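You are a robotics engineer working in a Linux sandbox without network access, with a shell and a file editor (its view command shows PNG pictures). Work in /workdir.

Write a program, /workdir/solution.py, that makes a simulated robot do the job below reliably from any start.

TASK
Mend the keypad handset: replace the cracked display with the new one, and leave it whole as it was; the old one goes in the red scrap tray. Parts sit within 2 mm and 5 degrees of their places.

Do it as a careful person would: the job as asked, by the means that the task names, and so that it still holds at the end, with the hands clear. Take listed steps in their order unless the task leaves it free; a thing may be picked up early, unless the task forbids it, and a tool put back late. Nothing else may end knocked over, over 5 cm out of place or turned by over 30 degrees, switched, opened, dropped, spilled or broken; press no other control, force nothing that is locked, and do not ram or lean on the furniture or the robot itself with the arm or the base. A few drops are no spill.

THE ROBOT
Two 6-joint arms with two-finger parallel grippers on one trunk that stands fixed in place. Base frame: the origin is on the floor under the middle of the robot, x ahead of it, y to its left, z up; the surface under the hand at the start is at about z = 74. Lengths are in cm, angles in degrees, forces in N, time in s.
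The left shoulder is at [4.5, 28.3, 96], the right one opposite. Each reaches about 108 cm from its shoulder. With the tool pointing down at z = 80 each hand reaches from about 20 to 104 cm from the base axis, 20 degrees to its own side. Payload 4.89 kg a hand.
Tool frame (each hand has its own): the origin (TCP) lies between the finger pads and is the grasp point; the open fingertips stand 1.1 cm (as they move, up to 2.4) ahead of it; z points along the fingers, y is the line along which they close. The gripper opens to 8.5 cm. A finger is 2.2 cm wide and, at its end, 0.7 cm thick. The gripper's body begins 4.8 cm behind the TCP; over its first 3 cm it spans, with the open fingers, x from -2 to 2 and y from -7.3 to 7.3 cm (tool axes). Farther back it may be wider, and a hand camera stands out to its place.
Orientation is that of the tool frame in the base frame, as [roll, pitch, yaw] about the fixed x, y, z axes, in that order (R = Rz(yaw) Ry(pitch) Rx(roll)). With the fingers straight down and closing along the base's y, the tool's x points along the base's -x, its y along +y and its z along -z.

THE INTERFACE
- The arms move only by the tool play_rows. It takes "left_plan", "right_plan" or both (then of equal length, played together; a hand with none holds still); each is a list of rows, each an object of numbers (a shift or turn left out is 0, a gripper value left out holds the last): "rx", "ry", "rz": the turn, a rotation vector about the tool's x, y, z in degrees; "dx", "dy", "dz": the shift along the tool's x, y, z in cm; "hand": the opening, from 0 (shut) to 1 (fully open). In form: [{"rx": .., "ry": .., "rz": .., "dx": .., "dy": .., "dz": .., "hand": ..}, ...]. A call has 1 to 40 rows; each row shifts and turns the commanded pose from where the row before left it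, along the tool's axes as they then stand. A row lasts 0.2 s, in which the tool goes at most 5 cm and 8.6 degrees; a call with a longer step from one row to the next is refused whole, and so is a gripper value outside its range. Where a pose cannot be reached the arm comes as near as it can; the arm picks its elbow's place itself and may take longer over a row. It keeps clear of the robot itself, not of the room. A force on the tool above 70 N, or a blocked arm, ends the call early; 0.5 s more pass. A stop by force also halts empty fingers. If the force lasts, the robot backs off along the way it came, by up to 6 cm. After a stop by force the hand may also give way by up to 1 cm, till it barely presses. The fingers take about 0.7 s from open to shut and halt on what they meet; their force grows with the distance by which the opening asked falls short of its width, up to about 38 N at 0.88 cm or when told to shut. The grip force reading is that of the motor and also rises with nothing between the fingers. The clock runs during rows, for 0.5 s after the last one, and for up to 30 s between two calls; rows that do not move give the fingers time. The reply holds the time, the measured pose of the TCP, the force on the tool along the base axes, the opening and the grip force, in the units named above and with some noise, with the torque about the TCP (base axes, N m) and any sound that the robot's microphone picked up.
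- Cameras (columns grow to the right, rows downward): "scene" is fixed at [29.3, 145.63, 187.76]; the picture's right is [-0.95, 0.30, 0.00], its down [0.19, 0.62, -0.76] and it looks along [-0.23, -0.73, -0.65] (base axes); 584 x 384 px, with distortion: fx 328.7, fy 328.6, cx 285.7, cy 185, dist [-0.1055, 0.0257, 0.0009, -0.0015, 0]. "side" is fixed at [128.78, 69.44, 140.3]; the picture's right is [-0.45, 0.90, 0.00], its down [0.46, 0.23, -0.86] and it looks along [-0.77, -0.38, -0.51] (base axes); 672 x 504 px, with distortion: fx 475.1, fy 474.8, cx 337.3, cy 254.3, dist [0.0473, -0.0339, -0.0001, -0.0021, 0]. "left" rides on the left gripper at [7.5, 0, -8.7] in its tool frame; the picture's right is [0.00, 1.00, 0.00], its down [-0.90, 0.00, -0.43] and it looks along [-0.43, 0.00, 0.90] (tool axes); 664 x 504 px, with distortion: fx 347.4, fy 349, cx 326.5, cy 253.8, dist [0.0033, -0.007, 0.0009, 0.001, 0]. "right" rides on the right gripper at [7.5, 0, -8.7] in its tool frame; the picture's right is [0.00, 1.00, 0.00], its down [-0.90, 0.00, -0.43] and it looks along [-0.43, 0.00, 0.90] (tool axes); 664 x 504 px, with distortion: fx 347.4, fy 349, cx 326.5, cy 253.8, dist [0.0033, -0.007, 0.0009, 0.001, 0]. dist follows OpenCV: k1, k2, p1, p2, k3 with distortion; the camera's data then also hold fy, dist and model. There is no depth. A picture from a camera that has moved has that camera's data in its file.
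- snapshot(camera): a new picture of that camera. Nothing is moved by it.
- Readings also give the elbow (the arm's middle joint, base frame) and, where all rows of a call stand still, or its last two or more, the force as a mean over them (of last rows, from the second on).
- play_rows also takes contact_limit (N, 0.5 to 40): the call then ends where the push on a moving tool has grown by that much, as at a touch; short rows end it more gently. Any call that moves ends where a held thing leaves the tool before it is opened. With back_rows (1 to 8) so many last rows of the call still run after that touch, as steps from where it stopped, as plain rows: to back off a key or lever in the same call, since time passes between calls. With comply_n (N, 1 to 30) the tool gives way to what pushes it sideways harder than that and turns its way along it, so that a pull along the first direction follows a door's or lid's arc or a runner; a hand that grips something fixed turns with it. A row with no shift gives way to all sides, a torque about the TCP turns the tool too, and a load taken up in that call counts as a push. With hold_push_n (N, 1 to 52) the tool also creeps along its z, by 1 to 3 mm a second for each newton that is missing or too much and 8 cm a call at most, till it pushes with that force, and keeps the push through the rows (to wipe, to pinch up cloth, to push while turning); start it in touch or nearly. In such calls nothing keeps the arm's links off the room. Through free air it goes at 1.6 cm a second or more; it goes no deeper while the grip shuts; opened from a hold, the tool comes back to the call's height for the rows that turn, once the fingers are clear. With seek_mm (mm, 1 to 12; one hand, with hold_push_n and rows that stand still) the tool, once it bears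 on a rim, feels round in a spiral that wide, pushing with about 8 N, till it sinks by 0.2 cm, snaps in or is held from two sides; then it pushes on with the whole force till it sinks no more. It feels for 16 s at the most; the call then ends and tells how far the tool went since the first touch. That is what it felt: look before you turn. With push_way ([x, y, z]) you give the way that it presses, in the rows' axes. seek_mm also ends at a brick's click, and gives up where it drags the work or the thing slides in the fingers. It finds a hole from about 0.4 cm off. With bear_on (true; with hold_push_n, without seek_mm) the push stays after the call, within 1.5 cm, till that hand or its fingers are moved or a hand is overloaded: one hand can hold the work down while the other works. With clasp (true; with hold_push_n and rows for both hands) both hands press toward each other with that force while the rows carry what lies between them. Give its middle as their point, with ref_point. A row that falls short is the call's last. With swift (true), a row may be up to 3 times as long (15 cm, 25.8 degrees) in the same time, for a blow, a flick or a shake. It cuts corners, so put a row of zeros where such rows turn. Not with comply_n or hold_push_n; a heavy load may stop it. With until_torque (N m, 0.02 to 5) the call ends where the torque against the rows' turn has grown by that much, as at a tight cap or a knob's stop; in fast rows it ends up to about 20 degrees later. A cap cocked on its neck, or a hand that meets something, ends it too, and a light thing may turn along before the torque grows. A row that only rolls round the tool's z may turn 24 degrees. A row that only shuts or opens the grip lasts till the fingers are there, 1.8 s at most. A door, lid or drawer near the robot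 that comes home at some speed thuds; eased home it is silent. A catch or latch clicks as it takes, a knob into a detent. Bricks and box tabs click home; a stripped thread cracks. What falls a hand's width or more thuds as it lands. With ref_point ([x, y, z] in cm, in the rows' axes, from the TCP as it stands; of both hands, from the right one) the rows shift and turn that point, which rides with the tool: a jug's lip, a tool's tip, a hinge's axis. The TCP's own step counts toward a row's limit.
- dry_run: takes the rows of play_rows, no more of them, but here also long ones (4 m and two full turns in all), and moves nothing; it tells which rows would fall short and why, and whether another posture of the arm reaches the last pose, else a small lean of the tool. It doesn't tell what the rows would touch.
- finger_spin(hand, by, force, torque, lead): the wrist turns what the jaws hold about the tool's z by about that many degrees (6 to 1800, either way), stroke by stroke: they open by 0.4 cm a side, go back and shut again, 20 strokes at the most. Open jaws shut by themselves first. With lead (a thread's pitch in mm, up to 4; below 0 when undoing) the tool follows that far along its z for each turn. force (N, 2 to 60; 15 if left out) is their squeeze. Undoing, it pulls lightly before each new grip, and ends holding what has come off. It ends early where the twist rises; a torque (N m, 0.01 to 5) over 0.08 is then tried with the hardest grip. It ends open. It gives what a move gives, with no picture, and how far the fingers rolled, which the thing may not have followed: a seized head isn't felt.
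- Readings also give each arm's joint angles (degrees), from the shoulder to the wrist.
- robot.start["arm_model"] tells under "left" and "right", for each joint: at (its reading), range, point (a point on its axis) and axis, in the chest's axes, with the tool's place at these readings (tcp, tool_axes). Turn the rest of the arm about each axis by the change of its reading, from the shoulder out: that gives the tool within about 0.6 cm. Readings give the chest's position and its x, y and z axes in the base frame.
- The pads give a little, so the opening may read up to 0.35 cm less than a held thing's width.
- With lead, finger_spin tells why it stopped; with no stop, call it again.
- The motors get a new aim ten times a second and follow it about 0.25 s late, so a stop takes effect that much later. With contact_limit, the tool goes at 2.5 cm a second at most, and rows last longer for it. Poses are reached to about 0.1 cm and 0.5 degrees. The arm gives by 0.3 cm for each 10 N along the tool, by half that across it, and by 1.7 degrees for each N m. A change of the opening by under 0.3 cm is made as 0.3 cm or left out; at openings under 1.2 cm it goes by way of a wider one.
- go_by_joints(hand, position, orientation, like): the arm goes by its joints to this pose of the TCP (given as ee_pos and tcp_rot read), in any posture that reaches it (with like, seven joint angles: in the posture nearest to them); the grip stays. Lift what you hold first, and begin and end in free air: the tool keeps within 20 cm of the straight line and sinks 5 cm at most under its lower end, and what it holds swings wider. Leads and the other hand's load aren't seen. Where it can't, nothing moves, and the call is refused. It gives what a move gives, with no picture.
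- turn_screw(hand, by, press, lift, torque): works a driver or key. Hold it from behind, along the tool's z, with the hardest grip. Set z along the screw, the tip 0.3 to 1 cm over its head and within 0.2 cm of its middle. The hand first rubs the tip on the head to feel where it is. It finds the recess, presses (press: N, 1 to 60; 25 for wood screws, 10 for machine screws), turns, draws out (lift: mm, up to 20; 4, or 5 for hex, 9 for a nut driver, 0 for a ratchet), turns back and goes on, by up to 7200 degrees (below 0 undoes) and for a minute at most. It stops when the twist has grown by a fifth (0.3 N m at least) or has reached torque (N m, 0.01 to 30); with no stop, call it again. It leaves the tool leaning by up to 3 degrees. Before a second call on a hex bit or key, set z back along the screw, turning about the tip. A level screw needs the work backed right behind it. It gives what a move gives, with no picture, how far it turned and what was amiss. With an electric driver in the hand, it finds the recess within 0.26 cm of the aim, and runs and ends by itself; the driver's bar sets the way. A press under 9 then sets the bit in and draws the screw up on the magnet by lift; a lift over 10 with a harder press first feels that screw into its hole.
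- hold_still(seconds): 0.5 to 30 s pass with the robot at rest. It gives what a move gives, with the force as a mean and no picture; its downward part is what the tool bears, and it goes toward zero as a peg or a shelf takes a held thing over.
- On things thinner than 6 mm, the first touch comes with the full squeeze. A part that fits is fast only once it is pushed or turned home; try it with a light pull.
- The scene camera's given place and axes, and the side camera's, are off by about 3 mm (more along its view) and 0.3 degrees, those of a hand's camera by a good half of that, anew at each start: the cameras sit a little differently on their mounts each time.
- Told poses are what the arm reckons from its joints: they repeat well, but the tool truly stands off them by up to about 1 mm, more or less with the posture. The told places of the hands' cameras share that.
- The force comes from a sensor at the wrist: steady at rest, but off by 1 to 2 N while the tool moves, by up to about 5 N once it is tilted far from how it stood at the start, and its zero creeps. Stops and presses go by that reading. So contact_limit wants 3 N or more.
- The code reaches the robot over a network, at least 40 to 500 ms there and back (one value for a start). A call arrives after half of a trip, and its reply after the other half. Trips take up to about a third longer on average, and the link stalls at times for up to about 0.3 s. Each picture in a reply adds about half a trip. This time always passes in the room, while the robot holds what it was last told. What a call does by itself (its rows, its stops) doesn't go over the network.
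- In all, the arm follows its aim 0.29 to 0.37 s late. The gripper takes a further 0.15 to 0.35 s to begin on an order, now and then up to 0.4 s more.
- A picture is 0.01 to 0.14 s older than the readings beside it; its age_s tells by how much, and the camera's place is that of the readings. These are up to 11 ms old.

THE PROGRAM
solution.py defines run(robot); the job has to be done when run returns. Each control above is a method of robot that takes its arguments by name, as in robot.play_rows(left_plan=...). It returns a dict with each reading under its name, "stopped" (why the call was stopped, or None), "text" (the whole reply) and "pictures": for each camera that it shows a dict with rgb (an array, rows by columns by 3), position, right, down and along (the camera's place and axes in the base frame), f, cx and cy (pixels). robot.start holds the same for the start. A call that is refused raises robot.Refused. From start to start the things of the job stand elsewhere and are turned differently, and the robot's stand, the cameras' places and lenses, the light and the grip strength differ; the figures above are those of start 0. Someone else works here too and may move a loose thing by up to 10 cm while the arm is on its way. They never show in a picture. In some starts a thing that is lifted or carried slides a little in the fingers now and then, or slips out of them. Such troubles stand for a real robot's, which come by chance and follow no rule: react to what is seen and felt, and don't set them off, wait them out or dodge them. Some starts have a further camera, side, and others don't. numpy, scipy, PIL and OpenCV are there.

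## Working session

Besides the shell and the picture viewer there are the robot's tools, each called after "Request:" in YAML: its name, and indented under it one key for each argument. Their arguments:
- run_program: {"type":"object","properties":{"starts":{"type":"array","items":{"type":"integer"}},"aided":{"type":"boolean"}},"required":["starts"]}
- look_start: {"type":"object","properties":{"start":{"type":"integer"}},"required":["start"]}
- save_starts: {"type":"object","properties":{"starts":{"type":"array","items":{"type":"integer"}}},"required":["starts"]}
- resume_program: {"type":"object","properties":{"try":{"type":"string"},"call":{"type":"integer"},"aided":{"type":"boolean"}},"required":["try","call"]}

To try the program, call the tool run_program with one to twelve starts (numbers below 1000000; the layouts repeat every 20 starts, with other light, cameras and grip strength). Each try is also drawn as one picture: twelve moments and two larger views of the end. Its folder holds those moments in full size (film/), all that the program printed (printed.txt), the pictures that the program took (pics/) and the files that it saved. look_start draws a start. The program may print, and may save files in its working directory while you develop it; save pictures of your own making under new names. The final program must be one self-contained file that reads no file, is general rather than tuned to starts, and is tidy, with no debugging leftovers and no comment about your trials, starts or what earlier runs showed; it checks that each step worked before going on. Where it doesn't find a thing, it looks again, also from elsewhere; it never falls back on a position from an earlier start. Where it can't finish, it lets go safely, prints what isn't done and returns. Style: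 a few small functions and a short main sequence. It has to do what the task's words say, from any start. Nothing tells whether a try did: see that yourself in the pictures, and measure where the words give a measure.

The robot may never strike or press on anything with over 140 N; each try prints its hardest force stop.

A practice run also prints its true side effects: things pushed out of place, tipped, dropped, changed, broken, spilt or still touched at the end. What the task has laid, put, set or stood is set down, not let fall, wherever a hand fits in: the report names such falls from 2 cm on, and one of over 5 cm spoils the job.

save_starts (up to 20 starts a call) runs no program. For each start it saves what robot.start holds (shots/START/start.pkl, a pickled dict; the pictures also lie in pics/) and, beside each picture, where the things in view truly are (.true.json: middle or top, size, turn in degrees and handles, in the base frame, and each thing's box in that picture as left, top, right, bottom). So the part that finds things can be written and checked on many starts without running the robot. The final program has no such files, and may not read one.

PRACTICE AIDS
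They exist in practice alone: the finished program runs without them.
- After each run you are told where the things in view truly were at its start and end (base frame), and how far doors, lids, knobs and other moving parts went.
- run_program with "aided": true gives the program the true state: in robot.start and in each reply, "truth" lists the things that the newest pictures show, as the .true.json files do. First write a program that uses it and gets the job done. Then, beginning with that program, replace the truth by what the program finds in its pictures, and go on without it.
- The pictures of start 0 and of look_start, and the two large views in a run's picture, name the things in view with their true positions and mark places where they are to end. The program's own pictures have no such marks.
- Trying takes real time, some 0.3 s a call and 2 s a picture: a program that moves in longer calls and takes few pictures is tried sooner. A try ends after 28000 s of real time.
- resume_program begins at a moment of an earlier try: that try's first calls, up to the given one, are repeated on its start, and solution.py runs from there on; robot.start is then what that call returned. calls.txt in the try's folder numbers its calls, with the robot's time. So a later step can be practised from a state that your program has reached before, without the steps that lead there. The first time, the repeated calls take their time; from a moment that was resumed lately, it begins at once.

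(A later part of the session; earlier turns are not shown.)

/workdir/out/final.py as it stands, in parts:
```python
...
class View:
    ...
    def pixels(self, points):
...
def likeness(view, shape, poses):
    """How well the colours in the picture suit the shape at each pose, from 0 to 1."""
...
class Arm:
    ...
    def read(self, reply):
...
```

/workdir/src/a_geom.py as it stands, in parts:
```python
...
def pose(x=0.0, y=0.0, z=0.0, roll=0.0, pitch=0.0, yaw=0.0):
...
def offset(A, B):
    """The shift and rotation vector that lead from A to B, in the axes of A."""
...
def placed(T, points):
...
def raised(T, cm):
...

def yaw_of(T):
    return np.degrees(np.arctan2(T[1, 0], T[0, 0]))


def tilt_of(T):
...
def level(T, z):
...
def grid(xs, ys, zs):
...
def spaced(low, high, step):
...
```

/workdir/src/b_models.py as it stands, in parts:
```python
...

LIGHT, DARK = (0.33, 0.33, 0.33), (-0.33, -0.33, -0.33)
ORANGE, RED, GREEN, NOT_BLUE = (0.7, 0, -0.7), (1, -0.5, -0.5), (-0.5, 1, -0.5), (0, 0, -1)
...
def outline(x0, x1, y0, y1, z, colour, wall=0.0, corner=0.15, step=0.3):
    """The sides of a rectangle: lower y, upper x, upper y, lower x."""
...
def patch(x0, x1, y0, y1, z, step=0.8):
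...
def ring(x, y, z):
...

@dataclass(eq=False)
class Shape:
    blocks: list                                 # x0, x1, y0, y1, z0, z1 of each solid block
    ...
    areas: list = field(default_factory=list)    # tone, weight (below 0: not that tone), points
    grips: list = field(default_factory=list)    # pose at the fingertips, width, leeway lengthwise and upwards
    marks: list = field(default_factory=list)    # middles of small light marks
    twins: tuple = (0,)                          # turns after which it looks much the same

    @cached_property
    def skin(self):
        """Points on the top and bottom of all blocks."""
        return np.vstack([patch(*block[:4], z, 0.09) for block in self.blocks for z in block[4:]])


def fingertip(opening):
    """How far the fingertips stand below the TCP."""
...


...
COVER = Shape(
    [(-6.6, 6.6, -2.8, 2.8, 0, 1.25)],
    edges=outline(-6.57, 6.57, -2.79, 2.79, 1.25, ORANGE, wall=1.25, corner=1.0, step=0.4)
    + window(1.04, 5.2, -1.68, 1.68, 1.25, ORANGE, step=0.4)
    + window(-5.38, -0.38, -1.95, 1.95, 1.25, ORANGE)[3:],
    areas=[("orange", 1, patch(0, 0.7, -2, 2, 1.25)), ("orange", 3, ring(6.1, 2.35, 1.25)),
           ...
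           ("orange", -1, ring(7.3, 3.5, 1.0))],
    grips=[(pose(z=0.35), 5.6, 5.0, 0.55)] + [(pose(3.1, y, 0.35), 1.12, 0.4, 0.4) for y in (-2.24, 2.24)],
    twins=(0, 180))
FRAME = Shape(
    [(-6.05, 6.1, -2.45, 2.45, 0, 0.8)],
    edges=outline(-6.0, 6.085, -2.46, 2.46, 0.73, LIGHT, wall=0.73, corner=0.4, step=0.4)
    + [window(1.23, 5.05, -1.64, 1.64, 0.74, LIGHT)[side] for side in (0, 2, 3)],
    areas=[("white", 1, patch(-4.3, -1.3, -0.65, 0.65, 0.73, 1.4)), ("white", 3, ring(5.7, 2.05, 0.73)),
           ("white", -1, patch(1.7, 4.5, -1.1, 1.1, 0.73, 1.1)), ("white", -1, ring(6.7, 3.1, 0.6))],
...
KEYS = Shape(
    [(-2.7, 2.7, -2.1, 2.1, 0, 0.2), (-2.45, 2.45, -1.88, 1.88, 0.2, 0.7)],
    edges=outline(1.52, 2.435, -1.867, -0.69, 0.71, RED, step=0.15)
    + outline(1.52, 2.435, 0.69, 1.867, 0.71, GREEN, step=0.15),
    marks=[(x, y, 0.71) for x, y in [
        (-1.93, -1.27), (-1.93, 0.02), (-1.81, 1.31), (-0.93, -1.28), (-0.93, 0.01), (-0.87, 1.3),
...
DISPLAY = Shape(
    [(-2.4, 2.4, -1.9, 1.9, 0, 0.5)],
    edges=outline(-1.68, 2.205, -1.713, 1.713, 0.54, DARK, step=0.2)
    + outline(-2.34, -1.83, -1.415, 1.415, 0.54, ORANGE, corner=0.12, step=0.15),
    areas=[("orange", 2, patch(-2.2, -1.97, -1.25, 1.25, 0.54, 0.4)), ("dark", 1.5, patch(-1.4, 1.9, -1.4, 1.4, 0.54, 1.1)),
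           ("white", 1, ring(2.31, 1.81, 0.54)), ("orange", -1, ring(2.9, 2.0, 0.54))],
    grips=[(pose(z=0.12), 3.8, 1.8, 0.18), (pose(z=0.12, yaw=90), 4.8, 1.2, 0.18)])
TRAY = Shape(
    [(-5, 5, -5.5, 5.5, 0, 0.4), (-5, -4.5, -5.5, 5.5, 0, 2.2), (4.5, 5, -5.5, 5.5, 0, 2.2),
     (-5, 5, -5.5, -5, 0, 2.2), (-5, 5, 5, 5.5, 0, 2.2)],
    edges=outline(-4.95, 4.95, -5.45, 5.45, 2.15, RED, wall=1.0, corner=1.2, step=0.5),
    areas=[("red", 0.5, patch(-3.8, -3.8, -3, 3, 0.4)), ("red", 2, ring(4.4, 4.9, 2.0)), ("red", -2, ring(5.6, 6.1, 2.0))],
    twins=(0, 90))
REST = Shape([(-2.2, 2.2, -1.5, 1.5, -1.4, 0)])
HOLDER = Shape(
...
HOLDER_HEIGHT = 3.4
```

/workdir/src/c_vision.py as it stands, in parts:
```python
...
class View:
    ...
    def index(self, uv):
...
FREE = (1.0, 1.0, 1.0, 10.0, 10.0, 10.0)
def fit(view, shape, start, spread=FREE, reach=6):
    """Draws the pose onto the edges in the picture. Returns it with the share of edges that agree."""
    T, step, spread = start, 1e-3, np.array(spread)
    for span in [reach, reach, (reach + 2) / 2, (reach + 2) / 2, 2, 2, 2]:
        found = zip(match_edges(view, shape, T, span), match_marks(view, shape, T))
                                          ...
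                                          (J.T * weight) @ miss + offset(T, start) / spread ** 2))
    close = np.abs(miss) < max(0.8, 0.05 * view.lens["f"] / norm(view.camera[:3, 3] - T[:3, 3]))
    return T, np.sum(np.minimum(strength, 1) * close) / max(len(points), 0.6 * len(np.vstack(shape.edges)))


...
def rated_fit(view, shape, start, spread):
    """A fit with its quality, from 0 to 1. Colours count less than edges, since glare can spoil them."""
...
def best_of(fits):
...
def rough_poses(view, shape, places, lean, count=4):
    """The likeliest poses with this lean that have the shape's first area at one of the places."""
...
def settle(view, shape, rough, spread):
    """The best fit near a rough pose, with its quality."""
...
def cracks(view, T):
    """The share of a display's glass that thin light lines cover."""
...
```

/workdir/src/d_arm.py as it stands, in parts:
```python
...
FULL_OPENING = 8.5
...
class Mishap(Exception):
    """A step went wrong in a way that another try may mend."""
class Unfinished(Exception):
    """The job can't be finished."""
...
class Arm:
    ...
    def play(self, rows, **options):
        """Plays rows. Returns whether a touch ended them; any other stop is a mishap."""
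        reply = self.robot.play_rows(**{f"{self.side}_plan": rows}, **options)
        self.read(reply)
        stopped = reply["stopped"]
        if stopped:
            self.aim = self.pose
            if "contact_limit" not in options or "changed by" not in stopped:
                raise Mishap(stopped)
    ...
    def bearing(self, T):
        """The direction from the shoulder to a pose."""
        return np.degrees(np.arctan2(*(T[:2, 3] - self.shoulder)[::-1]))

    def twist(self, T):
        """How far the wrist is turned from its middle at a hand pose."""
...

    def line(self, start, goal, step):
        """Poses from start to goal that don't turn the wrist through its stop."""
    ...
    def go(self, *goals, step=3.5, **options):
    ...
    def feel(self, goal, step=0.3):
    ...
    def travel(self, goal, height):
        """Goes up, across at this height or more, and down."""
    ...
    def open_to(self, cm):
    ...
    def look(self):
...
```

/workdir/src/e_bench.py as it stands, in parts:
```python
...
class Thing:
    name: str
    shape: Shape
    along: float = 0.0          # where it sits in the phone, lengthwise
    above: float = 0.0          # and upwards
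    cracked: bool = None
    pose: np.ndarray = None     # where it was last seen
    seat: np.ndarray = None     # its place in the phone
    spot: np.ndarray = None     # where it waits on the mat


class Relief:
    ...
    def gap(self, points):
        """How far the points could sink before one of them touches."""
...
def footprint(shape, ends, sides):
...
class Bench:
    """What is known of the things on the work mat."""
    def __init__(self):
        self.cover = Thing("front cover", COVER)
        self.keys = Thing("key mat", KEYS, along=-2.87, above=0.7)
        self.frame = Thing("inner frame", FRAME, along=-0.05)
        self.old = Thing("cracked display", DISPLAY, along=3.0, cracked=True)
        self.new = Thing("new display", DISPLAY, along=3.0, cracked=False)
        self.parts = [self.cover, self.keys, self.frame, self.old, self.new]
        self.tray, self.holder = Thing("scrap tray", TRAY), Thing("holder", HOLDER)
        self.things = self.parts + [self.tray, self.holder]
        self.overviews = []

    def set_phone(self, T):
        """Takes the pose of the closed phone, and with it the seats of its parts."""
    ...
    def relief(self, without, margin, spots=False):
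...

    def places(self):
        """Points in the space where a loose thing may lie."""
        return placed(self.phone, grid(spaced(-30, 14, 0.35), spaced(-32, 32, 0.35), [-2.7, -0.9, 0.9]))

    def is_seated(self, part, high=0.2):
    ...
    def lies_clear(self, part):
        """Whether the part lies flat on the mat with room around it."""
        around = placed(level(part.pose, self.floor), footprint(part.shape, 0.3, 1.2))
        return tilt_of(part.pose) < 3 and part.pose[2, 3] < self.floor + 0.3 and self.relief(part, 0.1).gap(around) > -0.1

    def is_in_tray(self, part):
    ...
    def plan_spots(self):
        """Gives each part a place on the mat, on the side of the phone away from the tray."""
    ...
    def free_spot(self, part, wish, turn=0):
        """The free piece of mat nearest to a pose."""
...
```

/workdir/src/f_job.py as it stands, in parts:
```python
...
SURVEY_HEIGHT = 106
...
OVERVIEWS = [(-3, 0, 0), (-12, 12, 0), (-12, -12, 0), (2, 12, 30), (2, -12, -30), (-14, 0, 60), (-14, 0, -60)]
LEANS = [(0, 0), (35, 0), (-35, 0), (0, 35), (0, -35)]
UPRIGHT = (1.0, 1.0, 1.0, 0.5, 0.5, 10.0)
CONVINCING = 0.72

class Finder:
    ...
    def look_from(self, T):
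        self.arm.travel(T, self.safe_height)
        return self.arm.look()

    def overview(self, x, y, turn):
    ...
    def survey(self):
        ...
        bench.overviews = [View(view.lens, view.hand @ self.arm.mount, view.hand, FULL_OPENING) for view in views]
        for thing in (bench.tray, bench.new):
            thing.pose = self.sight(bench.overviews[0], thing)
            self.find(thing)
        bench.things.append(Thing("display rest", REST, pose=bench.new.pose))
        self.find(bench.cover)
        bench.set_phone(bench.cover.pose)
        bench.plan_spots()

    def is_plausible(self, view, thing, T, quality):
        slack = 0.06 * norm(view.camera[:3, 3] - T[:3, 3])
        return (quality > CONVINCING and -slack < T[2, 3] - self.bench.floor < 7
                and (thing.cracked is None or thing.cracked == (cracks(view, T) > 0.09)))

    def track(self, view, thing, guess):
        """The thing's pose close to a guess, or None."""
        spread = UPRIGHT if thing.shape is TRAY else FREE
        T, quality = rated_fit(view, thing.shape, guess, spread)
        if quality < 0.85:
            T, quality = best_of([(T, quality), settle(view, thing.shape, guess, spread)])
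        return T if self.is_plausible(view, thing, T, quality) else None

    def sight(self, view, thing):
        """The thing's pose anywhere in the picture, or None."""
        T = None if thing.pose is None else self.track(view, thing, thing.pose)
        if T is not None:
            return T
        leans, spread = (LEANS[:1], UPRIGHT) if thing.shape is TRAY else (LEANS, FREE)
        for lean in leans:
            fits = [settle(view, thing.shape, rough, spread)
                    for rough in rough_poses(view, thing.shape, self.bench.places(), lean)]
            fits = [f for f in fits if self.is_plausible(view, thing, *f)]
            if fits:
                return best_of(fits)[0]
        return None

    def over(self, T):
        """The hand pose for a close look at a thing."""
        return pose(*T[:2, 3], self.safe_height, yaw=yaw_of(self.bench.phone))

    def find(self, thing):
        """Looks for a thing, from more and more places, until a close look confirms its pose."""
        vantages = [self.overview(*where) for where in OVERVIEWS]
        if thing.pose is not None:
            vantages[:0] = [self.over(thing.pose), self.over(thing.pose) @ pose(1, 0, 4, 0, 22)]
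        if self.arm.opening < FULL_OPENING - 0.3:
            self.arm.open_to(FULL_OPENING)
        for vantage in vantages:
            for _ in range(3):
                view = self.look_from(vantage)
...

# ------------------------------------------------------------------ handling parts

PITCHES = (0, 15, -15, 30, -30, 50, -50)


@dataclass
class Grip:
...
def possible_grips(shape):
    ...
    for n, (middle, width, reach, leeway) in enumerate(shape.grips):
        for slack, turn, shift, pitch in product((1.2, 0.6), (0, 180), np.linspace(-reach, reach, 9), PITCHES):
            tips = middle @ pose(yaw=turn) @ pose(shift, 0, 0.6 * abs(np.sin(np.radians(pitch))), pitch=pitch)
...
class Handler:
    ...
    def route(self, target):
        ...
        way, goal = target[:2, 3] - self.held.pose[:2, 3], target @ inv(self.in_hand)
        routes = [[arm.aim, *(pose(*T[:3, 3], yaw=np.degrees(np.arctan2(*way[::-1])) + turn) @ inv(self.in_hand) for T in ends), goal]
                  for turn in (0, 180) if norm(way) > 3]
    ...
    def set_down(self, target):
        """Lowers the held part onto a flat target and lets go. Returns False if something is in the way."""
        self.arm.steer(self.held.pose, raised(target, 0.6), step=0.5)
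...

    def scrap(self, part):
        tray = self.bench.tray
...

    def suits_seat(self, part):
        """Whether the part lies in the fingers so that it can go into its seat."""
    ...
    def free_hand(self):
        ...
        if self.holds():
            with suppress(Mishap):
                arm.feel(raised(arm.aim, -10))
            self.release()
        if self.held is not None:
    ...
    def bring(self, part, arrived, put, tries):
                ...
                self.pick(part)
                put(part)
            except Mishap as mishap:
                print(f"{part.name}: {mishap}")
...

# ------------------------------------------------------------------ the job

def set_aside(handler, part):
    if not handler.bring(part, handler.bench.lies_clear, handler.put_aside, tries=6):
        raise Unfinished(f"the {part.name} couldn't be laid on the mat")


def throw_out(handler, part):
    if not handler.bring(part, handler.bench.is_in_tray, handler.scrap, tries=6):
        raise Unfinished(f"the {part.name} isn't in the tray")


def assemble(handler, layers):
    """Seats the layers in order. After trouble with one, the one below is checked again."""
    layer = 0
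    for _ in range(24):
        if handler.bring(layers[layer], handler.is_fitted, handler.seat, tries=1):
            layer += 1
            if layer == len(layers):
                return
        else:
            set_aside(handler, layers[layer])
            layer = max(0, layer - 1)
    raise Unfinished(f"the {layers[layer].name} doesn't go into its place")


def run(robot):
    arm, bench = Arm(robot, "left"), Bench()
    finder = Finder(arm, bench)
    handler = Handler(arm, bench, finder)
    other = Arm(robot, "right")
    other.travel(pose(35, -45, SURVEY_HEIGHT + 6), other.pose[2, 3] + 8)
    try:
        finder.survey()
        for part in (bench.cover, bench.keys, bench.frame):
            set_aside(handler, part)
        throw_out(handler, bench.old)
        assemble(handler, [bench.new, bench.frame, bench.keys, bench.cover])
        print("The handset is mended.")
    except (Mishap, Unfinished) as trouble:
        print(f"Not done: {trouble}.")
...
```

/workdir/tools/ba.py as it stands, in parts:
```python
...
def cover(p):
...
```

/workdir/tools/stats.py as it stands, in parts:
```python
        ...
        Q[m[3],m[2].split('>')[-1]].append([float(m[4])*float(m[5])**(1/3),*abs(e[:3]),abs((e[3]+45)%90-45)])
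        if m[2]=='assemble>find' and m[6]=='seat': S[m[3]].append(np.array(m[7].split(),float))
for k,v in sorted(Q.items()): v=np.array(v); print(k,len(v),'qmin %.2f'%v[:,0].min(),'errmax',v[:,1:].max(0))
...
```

View /workdir/out/a.png

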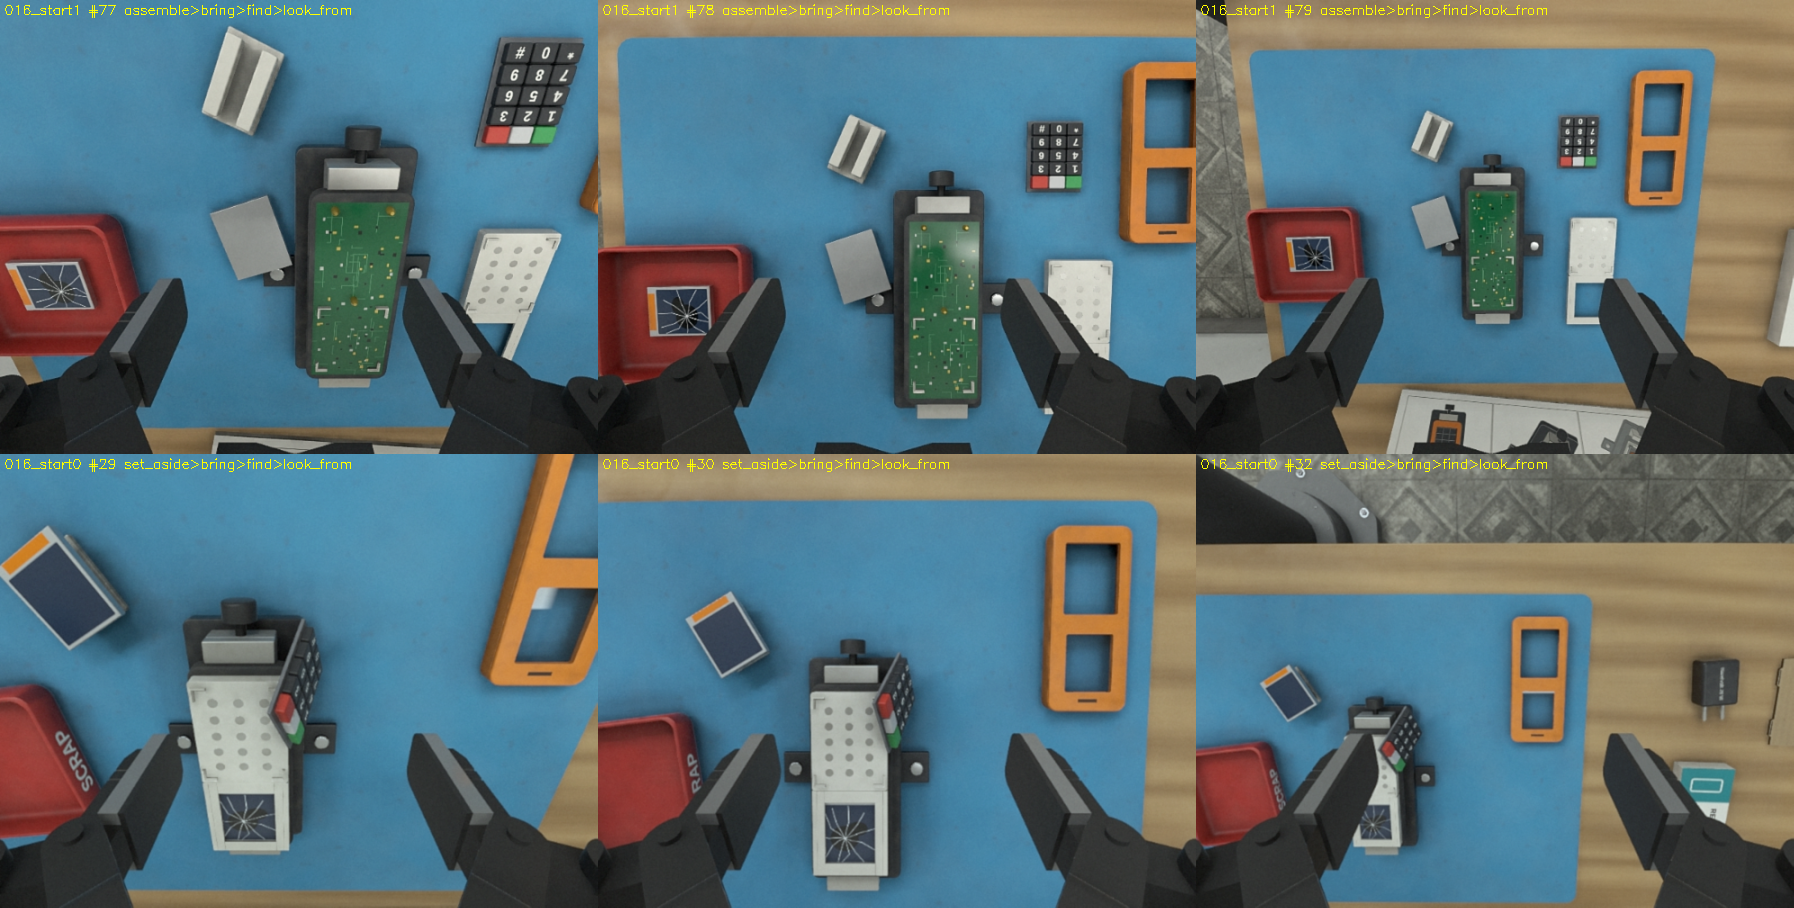

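```bash
cd /workdir && cat > out/clutter.py <<'EOF'
exec(open('/workdir/tools/ev.py').read())
import json
for s in range(10):
    d={}
    for f in glob.glob(f'/workdir/shots/{s}/**/*.true.json',recursive=True):
        t=json.load(open(f)); t=t if isinstance(t,list) else t.get('things',t); d.update({x['name']:x for x in t})
    P=true_pose(d['front cover']); out=[]
    for n,x in d.items():
        if n in SH or 'centre' not in x: continue
        p=(inv(P)@np.r_[x['centre'],1])[:2]
        if norm(p)<60 and norm(p)>3: out.append('%s(%d,%d h%.0f)'%(n[:14],*p,x.get('foot_top_z',[0,0])[1]-74.2))
    print(s,' '.join(out))
EOF
python out/clutter.py; python - <<'EOF'
import pickle
st=pickle.load(open('/workdir/shots/0/start.pkl','rb'))
for j in st['arm_model']['left']['joints'] if 'joints' in st['arm_model']['left'] else [st['arm_model']['left']]: print(j)
EOF
```

```text
0 display rest(-9,-8 h1) leaflet(29,8 h26) black charger(-10,35 h2)
1 leaflet(29,9 h26) display rest(-11,-6 h1) black charger(-10,35 h2)
2 leaflet(31,2 h26) black charger(-10,35 h2) brown mailer r(-8,46 h-74) boxed phone(5,35 h2) brown mailer r(-8,49 h-74) display rest(-12,-17 h1) brown mailer r(-17,54 h-74) brown mailer r(-8,53 h-74)
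3 leaflet(30,4 h26) black charger(-10,35 h2) display rest(-13,-5 h1) boxed phone(5,35 h2) brown mailer r(-8,46 h-74) brown mailer r(-8,49 h-74)
4 black charger(-10,35 h2) boxed phone(5,35 h2) brown mailer r(-8,46 h-74) display rest(-11,-19 h1) brown mailer r(-8,49 h-74) brown mailer r(-8,53 h-74) leaflet(31,5 h26) brown mailer r(0,54 h-74)
5 leaflet(27,-1 h26) display rest(-11,-15 h1) black charger(-10,35 h2)
6 leaflet(30,0 h26) display rest(-14,-4 h1) black charger(-10,35 h2)
7 boxed phone(5,35 h2) leaflet(30,-2 h26) display rest(-11,-18 h1) black charger(-10,35 h2) brown mailer r(8,55 h-74) brown mailer r(-8,46 h-74)
8 display rest(-4,-17 h1) leaflet(29,0 h26) black charger(-10,35 h2)
9 black charger(-10,35 h2) display rest(-9,-14 h1) leaflet(31,-1 h26) boxed phone(5,35 h2) brown mailer r(-8,46 h-74) brown mailer r(-8,49 h-74) brown mailer r(-8,53 h-74) brown mailer r(-17,54 h-74)
{'at': [6.38, 5.27, 0.0, 95.31, 100.44, 89.95, 6.43], 'range': [[-170.0, 170.0], [-95.0, 112.0], [0.0, 0.0], [2.0, 164.0], [-66.0, 273.0], [-170.0, 170.0], [-175.0, 175.0]], 'point': [[6.0, 42.0, 0.0], [4.47, 28.29, 0.0], [4.47, 28.29, 0.0], [9.8, 40.87, 42.32], [48.1, 36.59, 35.12], [46.69, 23.97, 35.12], [56.6, 22.85, 25.1]], 'axis': [[0.0, 0.0, -1.0], [0.1111, 0.9938, 0.0], [0.0, 0.0, 0.0], [0.1111, 0.9938, 0.0], [-0.1111, -0.9938, 0.0], [0.9938, -0.1111, -0.0024], [0.0025, 0.0006, 1.0]], 'slides': [False, False, False, False, False, False, False], 'tcp': [56.56, 22.84, 10.9], 'tool_axes': [[-1.0, -0.0009, 0.0025], [-0.0009, 1.0, -0.0006], [-0.0025, -0.0006, -1.0]]}
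```

View /workdir/start0/pics/000_side.png

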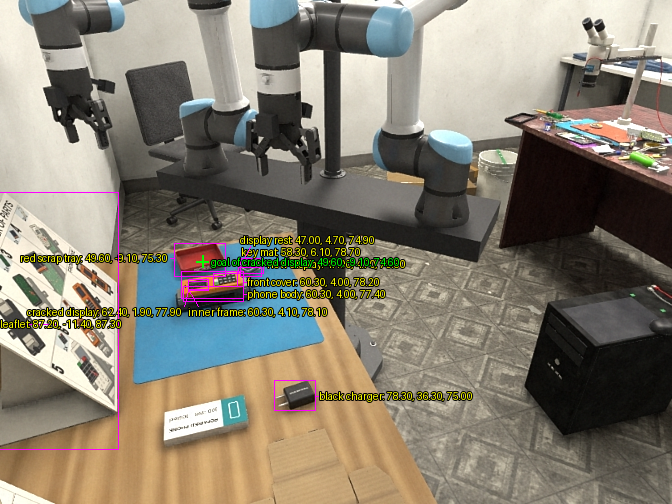

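```bash
cd /workdir && cp -r src out/src_v17 && python - <<'EOF'
import re
def sub(path, old, new, count=1):
    s=open(path).read(); assert s.count(old)>=1, (path, old); assert count!=1 or s.count(old)==1, (path, old, s.count(old))
    open(path,'w').write(s.replace(old,new))
B,C,D,E,F=('src/'+n for n in ('b_models.py','c_vision.py','d_arm.py','e_bench.py','f_job.py'))
# ---- shapes
sub(B,'''    grips: list = field(default_factory=list)    # pose at the fingertips, width, leeway lengthwise and upwards
    marks: list = field(default_factory=list)    # middles of small light marks
    twins: tuple = (0,)                          # turns after which it looks much the same
''','''    marks: list = field(default_factory=list)    # middles of small light marks
    twins: tuple = (0,)                          # turns after which it looks much the same
    coarseness: int = 1                          # widens the band in which an edge counts as found
    grips: list = field(default_factory=list)    # pose at the fingertips, width, leeway lengthwise and upwards
    pitches: tuple = (0, 15, -15, 30, -30, 50)   # how the hand may lean in a grip
''')
sub(B,"[(pose(3.1, y, 0.35), 1.12, 0.4, 0.4) for y in (-2.24, 2.24)]","[(pose(-2.6, y, 0.4), 0.85, 0.8, 0.4) for y in (-2.37, 2.37)]")
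sub(B,'''    edges=outline(-4.95, 4.95, -5.45, 5.45, 2.15, RED, wall=1.0, corner=1.2, step=0.5),''','''    edges=outline(-5, 5, -5.5, 5.5, 2.2, RED, wall=1.3, corner=1.4, step=0.5),''')
sub(B,'''    twins=(0, 90))
REST''','''    twins=(0, 90), coarseness=2)
REST''')
sub(B,'''def fingertip(opening):''','''def plain_back(x, y, z, tone, colour):
    """A plate that lies face down. The hand takes it leaning, so that it can turn it over."""
    return Shape([(-x, x, -y, y, 0, z)], edges=outline(-x, x, -y, y, z, colour, step=0.2),
                 areas=[(tone, 1, patch(0.4 - x, x - 0.4, 0.4 - y, y - 0.4, z)), (tone, -1, ring(x + 0.7, y + 0.7, z))],
                 twins=(0, 90), coarseness=2, pitches=(-35,),
                 grips=[(pose(z=0.15), 2 * y, 0.8, 0.15), (pose(z=0.15, yaw=90), 2 * x, 0.8, 0.15)])


def fingertip(opening):''')
sub(B,'''TRAY = Shape(''','''KEYS_BACK = plain_back(2.7, 2.1, 0.7, "dark", NOT_BLUE)
DISPLAY_BACK = plain_back(2.4, 1.9, 0.5, "white", WARM)
TRAY = Shape(''')
sub(B,'''LIGHT, DARK = (0.33, 0.33, 0.33), (-0.33, -0.33, -0.33)''','''LIGHT, DARK, WARM = (0.33, 0.33, 0.33), (-0.33, -0.33, -0.33), (1, 0, 0)''')
# ---- vision
sub(C,'''    T, step, spread = start, 1e-3, np.array(spread)
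    for span in [reach, reach, (reach + 2) / 2, (reach + 2) / 2, 2, 2, 2]:''','''    T, step, spread, fine = start, 1e-3, np.array(spread), 2 * shape.coarseness
    for span in [reach, reach, (reach + fine) / 2, (reach + fine) / 2, fine, fine, fine]:''')
sub(C,'''np.abs(miss) < max(0.8,''','''np.abs(miss) < shape.coarseness * max(0.8,''')
# ---- arm
sub(D,'''        reply = self.robot.play_rows(**{f"{self.side}_plan": rows}, **options)
        self.read(reply)''','''        try:
            reply = self.robot.play_rows(**{f"{self.side}_plan": rows}, **options)
        except self.robot.Refused as refusal:
            self.aim = self.pose
            raise Mishap(refusal) from refusal
        self.read(reply)''')
sub(D,'''    def line(self, start''','''    def eased(self, T):
        """An upright hand pose, turned back as far as the wrist needs it."""
        return T @ pose(yaw=np.clip(self.twist(T), -145, 145) - self.twist(T))

    def line(self, start''')
# ---- bench
sub(E,'''    shape: Shape
    along: float = 0.0          # where it sits in the phone, lengthwise
    above: float = 0.0          # and upwards
    cracked: bool = None
    pose: np.ndarray = None     # where it was last seen
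    seat: np.ndarray = None     # its place in the phone
    spot: np.ndarray = None     # where it waits on the mat
''','''    front: Shape
    back: Shape = None          # for parts that are small enough to tumble
    along: float = 0.0          # where it sits in the phone, lengthwise
    above: float = 0.0          # and upwards
    below: "Thing" = None       # the part that has to be in place under it
    cracked: bool = None
    pose: np.ndarray = None     # where it was last seen
    face_down: bool = False
    seat: np.ndarray = None     # its place in the phone
    spot: np.ndarray = None     # where it waits on the mat

    @property
    def shape(self):
        return self.back if self.face_down else self.front
''')
sub(E,'''        self.cover = Thing("front cover", COVER)
        self.keys = Thing("key mat", KEYS, along=-2.87, above=0.7)
        self.frame = Thing("inner frame", FRAME, along=-0.05)
        self.old = Thing("cracked display", DISPLAY, along=3.0, cracked=True)
        self.new = Thing("new display", DISPLAY, along=3.0, cracked=False)
''','''        self.old = Thing("cracked display", DISPLAY, DISPLAY_BACK, along=3.0, cracked=True)
        self.new = Thing("new display", DISPLAY, DISPLAY_BACK, along=3.0, cracked=False)
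        self.frame = Thing("inner frame", FRAME, along=-0.05, below=self.new)
        self.keys = Thing("key mat", KEYS, KEYS_BACK, along=-2.87, above=0.7, below=self.frame)
        self.cover = Thing("front cover", COVER, below=self.keys)
''')
sub(E,'''        self.overviews = []
''','''        self.phone, self.floor, self.overviews = None, TABLE_HEIGHT, []
''')
sub(E,'''@dataclass(eq=False)
class Thing:''','''TABLE_HEIGHT = 74


@dataclass(eq=False)
class Thing:''')
sub(E,'''    def places(self):
        """Points in the space where a loose thing may lie."""
        return placed(self.phone, grid(spaced(-30, 14, 0.35), spaced(-32, 32, 0.35), [-2.7, -0.9, 0.9]))
''','''    def places(self, heights):
        """Points at these heights over the mat, where a loose thing may lie."""
        return placed(raised(self.phone, -HOLDER_HEIGHT), grid(spaced(-30, 14, 0.35), spaced(-32, 32, 0.35), heights))

    def is_vacant(self, T, without):
        """Whether no other thing is known to stand at this place."""
        return self.relief(without, 0.0).gap(np.array([[*T[:2, 3], self.floor + 0.7]])) > 0
''')
sub(E,'''        """Whether the part lies flat on the mat with room around it."""
        around = placed(level(part.pose, self.floor), footprint(part.shape, 0.3, 1.2))
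        return tilt_of(part.pose) < 3 and part.pose[2, 3] < self.floor + 0.3 and self.relief(part, 0.1).gap(around) > -0.1
''','''        """Whether the part lies flat and face up on the mat, with room around it."""
        flat = tilt_of(part.pose) < 3 and part.pose[2, 3] < self.floor + 0.3 and not part.face_down
        around = placed(level(part.pose, self.floor), footprint(part.shape, 0.3, 1.2))
        return flat and self.relief(part, 0.1).gap(around) > -0.1
''')
# ---- finder
sub(F,'''LEANS = [(0, 0), (35, 0), (-35, 0), (0, 35), (0, -35)]
UPRIGHT = (1.0, 1.0, 1.0, 0.5, 0.5, 10.0)
''','''LEANS = [(0, 0)] + [(angle * x, angle * y) for angle in (35, 68) for x, y in ((1, 0), (-1, 0), (0, 1), (0, -1))]
ON_THE_MAT = (1.0, 1.0, 0.01, 0.01, 0.01, 10.0)
''')
sub(F,'''        self.arm.travel(T, self.safe_height)
        return self.arm.look()''','''        with suppress(Mishap):
            self.arm.travel(T, self.safe_height)
        return self.arm.look()''')
sub(F,'''        for thing in (bench.tray, bench.new):
            thing.pose = self.sight(bench.overviews[0], thing)
            self.find(thing)
        bench.things.append(Thing("display rest", REST, pose=bench.new.pose))
        self.find(bench.cover)
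        bench.set_phone(bench.cover.pose)
        bench.plan_spots()
''','''        self.find(bench.cover)
        bench.set_phone(bench.cover.pose)
        for thing in (bench.tray, bench.new):
            thing.pose = self.sight(bench.overviews[0], thing)
            self.find(thing)
        bench.things.append(Thing("display rest", REST, pose=bench.new.pose))
        bench.plan_spots()
''')
s=open(F).read()
a=s.index('    def is_plausible'); b=s.index('# ------------------------------------------------------------------ handling parts')
s=s[:a]+'''    def is_plausible(self, view, thing, T, quality):
        slack = 0.06 * norm(view.camera[:3, 3] - T[:3, 3])
        if quality < CONVINCING or not -slack < T[2, 3] - self.bench.floor < 7:
            return False
        if thing.face_down:
            return self.bench.is_vacant(T, thing)
        return thing.cracked is None or thing.cracked == (cracks(view, T) > 0.09)

    def track(self, view, thing, guess):
        """The thing's pose close to a guess, or None."""
        spread = ON_THE_MAT if thing.shape is TRAY else FREE
        T, quality = rated_fit(view, thing.shape, guess, spread)
        if quality < 0.85:
            T, quality = best_of([(T, quality), settle(view, thing.shape, guess, spread)])
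        return T if self.is_plausible(view, thing, T, quality) else None

    def sight(self, view, thing):
        """The thing's pose anywhere in the picture, or None."""
        T = None if thing.pose is None else self.track(view, thing, thing.pose)
        if T is not None:
            return T
        heights, spread = ([0.4], ON_THE_MAT) if thing.shape is TRAY else ([0.7, 2.5, 4.3], FREE)
        for lean in LEANS[:1] if thing.shape is TRAY or thing.face_down else LEANS:
            fits = [settle(view, thing.shape, rough, spread)
                    for rough in rough_poses(view, thing.shape, self.bench.places(heights), lean)]
            fits = [f for f in fits if self.is_plausible(view, thing, *f)]
            if fits:
                return best_of(fits)[0]
        return None

    def over(self, T):
        """The hand pose for a close look at a thing, from the side that it faces."""
        yaw = heading(-T[:2, 2]) if tilt_of(T) > 25 else yaw_of(self.bench.phone)
        return self.arm.eased(pose(*T[:2, 3], self.safe_height, yaw=yaw))

    def search(self, thing):
        """Looks from more and more places, until a close look confirms the thing's pose."""
        vantages = [self.overview(*where) for where in OVERVIEWS]
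        if thing.pose is not None:
            vantages[:0] = [self.over(thing.pose), self.over(thing.pose) @ pose(1, 0, 4, 0, 22)]
        for vantage in vantages:
            for _ in range(3):
                view = self.look_from(vantage)
                T = self.sight(view, thing)
                if T is None:
                    break
                thing.pose, vantage = T, self.over(T)
                if norm(offset(view.hand, vantage)[:3]) < 2.0:
                    return True
        return False

    def find(self, thing):
        """Renews the thing's pose. If it isn't seen, it may lie the other way up."""
        if self.arm.opening < FULL_OPENING - 0.3:
            self.arm.open_to(FULL_OPENING)
        for _ in range(2):
            if self.search(thing):
                return
            thing.face_down = thing.back is not None and not thing.face_down
        raise Unfinished(f"the {thing.name} isn't to be seen")


'''+s[b:]
a=s.index('# ------------------------------------------------------------------ the job')
s=s[:a]+'''# ------------------------------------------------------------------ the job

def set_aside(handler, part):
    if not handler.bring(part, handler.bench.lies_clear, handler.put_aside, tries=6):
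        raise Unfinished(f"the {part.name} can't be laid on the mat")


def throw_out(handler, part):
    if not handler.bring(part, handler.is_scrapped, handler.scrap, tries=6):
        raise Unfinished(f"the {part.name} doesn't get into the tray")


def fit_in(handler, part):
    """Seats a part. After trouble it waits on the mat while the layers below are checked again."""
    for _ in range(6):
        if handler.bring(part, handler.is_fitted, handler.seat, tries=1):
            return
        set_aside(handler, part)
        if part.below is not None:
            fit_in(handler, part.below)
    raise Unfinished(f"the {part.name} doesn't go into its place")


def park(arm):
    arm.travel(pose(35, -45, SURVEY_HEIGHT + 6), arm.pose[2, 3] + 8)


def run(robot):
    arm, bench = Arm(robot, "left"), Bench()
    finder = Finder(arm, bench)
    handler = Handler(arm, bench, finder)
    steps = [("take off", set_aside, part) for part in (bench.cover, bench.keys, bench.frame)]
    steps += [("scrap", throw_out, bench.old)]
    steps += [("fit", fit_in, part) for part in (bench.new, bench.frame, bench.keys, bench.cover)]
    try:
        park(Arm(robot, "right"))
        finder.survey()
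        while steps:
            _, action, part = steps[0]
            action(handler, part)
            del steps[0]
        print("The handset is mended.")
    except (Mishap, Unfinished) as trouble:
        print(f"Stopped: {trouble}. Not done:", ", ".join(f"{verb} the {part.name}" for verb, _, part in steps))
    with suppress(Mishap):
        handler.free_hand()
        arm.go(raised(arm.aim, 12))
'''
open(F,'w').write(s)
sub(F,'''PITCHES = (0, 15, -15, 30, -30, 50, -50)


''','')
sub(F,"np.linspace(-reach, reach, 9), PITCHES)","np.linspace(-reach, reach, 9), shape.pitches)")
sub(F,"yaw=np.degrees(np.arctan2(*way[::-1])) + turn)","yaw=heading(way) + turn)")
sub(D,"return np.degrees(np.arctan2(*(T[:2, 3] - self.shoulder)[::-1]))","return heading(T[:2, 3] - self.shoulder)")
sub('src/a_geom.py','''def yaw_of(T):
    return np.degrees(np.arctan2(T[1, 0], T[0, 0]))
''','''def heading(way):
    return np.degrees(np.arctan2(way[1], way[0]))


def yaw_of(T):
    return heading(T[:2, 0])
''')
sub(F,'''onto a flat target and lets go. Returns''','''onto a flat target. Returns''')
sub(F,'''    def scrap(self, part):''','''    def turn_over(self, part):
        """Leans a face-down part past the upright on a free place, and lets it tip onto its back."""
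        arm, bench = self.arm, self.bench
        spot = bench.free_spot(part, part.pose)
        outward = np.copysign(90, offset(bench.phone, spot)[1])
        hand = raised(spot, 5.0) @ pose(pitch=70, yaw=outward)
        self.carry(hand @ self.in_hand)
        arm.feel(raised(arm.aim, bench.floor - placed(part.pose, part.shape.skin)[:, 2].min()), step=0.2)
        self.release()
        part.pose, part.face_down = spot, False

    def scrap(self, part):''')
sub(F,'''    def suits_seat(self, part):''','''    def is_scrapped(self, part):
        with suppress(Mishap):
            self.tray_stays()
        return self.bench.is_in_tray(part)

    def suits_seat(self, part):''')
sub(F,'''                put(part)
''','''                (self.turn_over if part.face_down else put)(part)
''')
EOF
sed -i 's/assemble>find/fit_in>find/' tools/stats.py
cat > out/t1.py <<'EOF'
exec(open('/workdir/tools/ev.py').read())
import time
class A: pass
def bench_of(log):
    b=Bench(); b.set_phone(true_pose(log[0]['truth']['front cover'])); return b
def sync(b,e,skip):
    for t in b.things:
        n={'scrap tray':'red scrap tray'}.get(t.name,t.name)
        if n in e['truth'] and t.name!=skip: t.pose=true_pose(e['truth'][n])
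for run,name,ids,fd in [('016_start0','key mat',range(29,38),False),('016_start5','key mat',range(26,35),False),('016_start1','new display',range(77,86),True)]:
    log=load(run); b=bench_of(log); b.things.append(Thing('rest',REST,pose=true_pose(log[1]['truth']['new display']))); f=Finder(None,b); th=next(t for t in b.parts if t.name==name); th.face_down=fd
    for i in ids:
        if i>=len(log): break
        e=log[i]; sync(b,e,name); th.pose=None; v=view_of(e); t0=time.time(); T=f.sight(v,th); tr=e['truth'][name]
        print(run,i,None if T is None else ('%.2f'%rated_fit(v,th.shape,T,(.01,)*6)[1],placed(T,np.array([[0,0,.3]]))[0]-tr['centre'],'tilt %d/%d'%(tilt_of(T),tr['tilt'])),'%.1fs'%(time.time()-t0))
EOF
python out/t1.py
```

```text
016_start0 29 None 0.7s
016_start0 30 None 0.6s
016_start0 31 None 0.4s
016_start0 32 None 0.9s
016_start0 33 None 0.2s
016_start0 34 None 0.8s
016_start0 35 None 0.3s
016_start0 36 None 0.3s
016_start0 37 None 0.7s
016_start5 26 None 0.7s
016_start5 27 None 0.6s
016_start5 28 None 0.5s
016_start5 29 None 0.9s
016_start5 30 None 0.2s
016_start5 31 None 0.7s
016_start5 32 None 0.3s
016_start5 33 None 0.3s
016_start5 34 None 0.6s
016_start1 77 ('0.99', array([ 0.06, -0.04,  0.1 ]), 'tilt 6/174') 0.7s
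016_start1 78 ('1.00', array([0.1 , 0.  , 0.14]), 'tilt 7/174') 0.6s
016_start1 79 ('1.00', array([ 0.09, -0.03, -0.08]), 'tilt 5/174') 0.7s
016_start1 80 None 0.6s
016_start1 81 ('1.00', array([-0.02,  0.05,  0.3 ]), 'tilt 4/174') 0.4s
016_start1 82 ('0.99', array([ 0.03,  0.02, -0.1 ]), 'tilt 5/174') 0.4s
016_start1 83 ('1.00', array([ 0.06, -0.06,  0.32]), 'tilt 8/174') 0.4s
016_start1 84 ('1.00', array([0.03, 0.04, 0.05]), 'tilt 6/174') 0.4s
016_start1 85 ('0.99', array([0.07, 0.04, 0.22]), 'tilt 6/174') 0.4s
```

```bash
cd /workdir && cat > out/t2.py <<'EOF'
exec(open('/workdir/tools/ev.py').read())
ims=[]
for run,ids in [('016_start0',range(29,38)),('016_start5',range(26,35))]:
    log=load(run); b=Bench(); b.set_phone(true_pose(log[0]['truth']['front cover']))
    for i in ids:
        e=log[i]; v=view_of(e); c=np.array(e['truth']['key mat']['centre']); uv=v.pixels(c)
        fits=[]
        for lean in LEANS:
            for r in rough_poses(v,KEYS,b.places([0.7,2.5,4.3]),lean): fits.append((*settle(v,KEYS,r,FREE),lean,likeness(v,KEYS,r)))
        best=best_of(fits) if fits else None
        if best: print(run,i,len(fits),'q %.2f'%best[1],best[2],'%.2f %.2f'%(best[3],likeness(v,KEYS,best[0])),offset(b.phone,best[0]),'tilt %d'%tilt_of(best[0]))
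        x,y=np.clip(uv,60,[604,444])
        ims.append(draw(v,[(KEYS,best[0])] if best else [],2.5,(x-60,y-60,x+60,y+60),text=f'{run} {i}'))
sheet(ims)
EOF
python out/t2.py
```

```text
016_start0 29 11 q 0.44 (0, -68) 0.76 0.89 [ -3.55   2.82  -3.26 -58.39 -44.5  -54.19] tilt 70
016_start0 30 8 q 0.41 (0, -68) 0.89 1.00 [ -4.05   2.59  -4.55 -57.15 -52.54 -55.03] tilt 74
016_start0 31 3 q 0.52 (0, -68) 0.88 0.95 [ -4.61   3.    -3.58 -59.18 -51.05 -59.01] tilt 74
016_start0 32 15 q 0.56 (0, 0) 0.80 1.00 [ -2.31   1.76  -5.93  42.28  20.62 -42.16] tilt 45
016_start0 34 13 q 0.50 (0, 35) 0.91 0.94 [ -5.26   3.35  -1.15  32.49  32.59 -60.25] tilt 43
016_start0 35 1 q 0.20 (0, -68) 0.82 0.59 [ -4.87   4.16  -4.91 -56.14 -55.15 -77.31] tilt 71
016_start0 36 1 q 0.24 (0, -68) 0.76 0.72 [ -2.73   4.25  -5.2  -54.66 -40.91 -63.61] tilt 64
016_start0 37 11 q 0.40 (35, 0) 0.68 0.87 [  0.8    3.55 -12.35  51.99  -4.68 -44.48] tilt 50
016_start5 26 11 q 0.43 (0, -68) 0.63 0.97 [ -3.49   2.72  -3.49 -56.05 -41.44 -50.24] tilt 67
016_start5 27 8 q 0.49 (-35, 0) 0.65 0.86 [ -5.58   2.83  -0.87 -61.01 -30.17 -46.17] tilt 65
016_start5 28 5 q 0.56 (0, -35) 0.65 0.97 [ -4.36   3.12  -5.62 -56.57 -48.81 -55.98] tilt 71
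016_start5 29 14 q 0.72 (-35, 0) 0.63 0.97 [ -5.74   2.87   0.05 -61.7  -28.69 -46.24] tilt 65
016_start5 31 10 q 0.61 (0, -68) 0.94 0.98 [ -5.3    1.59  -3.76 -59.29 -57.33 -44.42] tilt 79
016_start5 32 1 q 0.12 (0, -68) 0.83 0.45 [ -5.55   2.98  -3.27 -64.49 -45.89 -49.72] tilt 76
016_start5 33 1 q 0.25 (0, -68) 0.73 0.81 [ -3.58   3.68  -4.42 -60.82 -40.55 -51.26] tilt 70
016_start5 34 10 q 0.49 (0, 35) 0.68 0.97 [ -1.59   3.3   -8.19  62.98  22.2  -34.45] tilt 65
```

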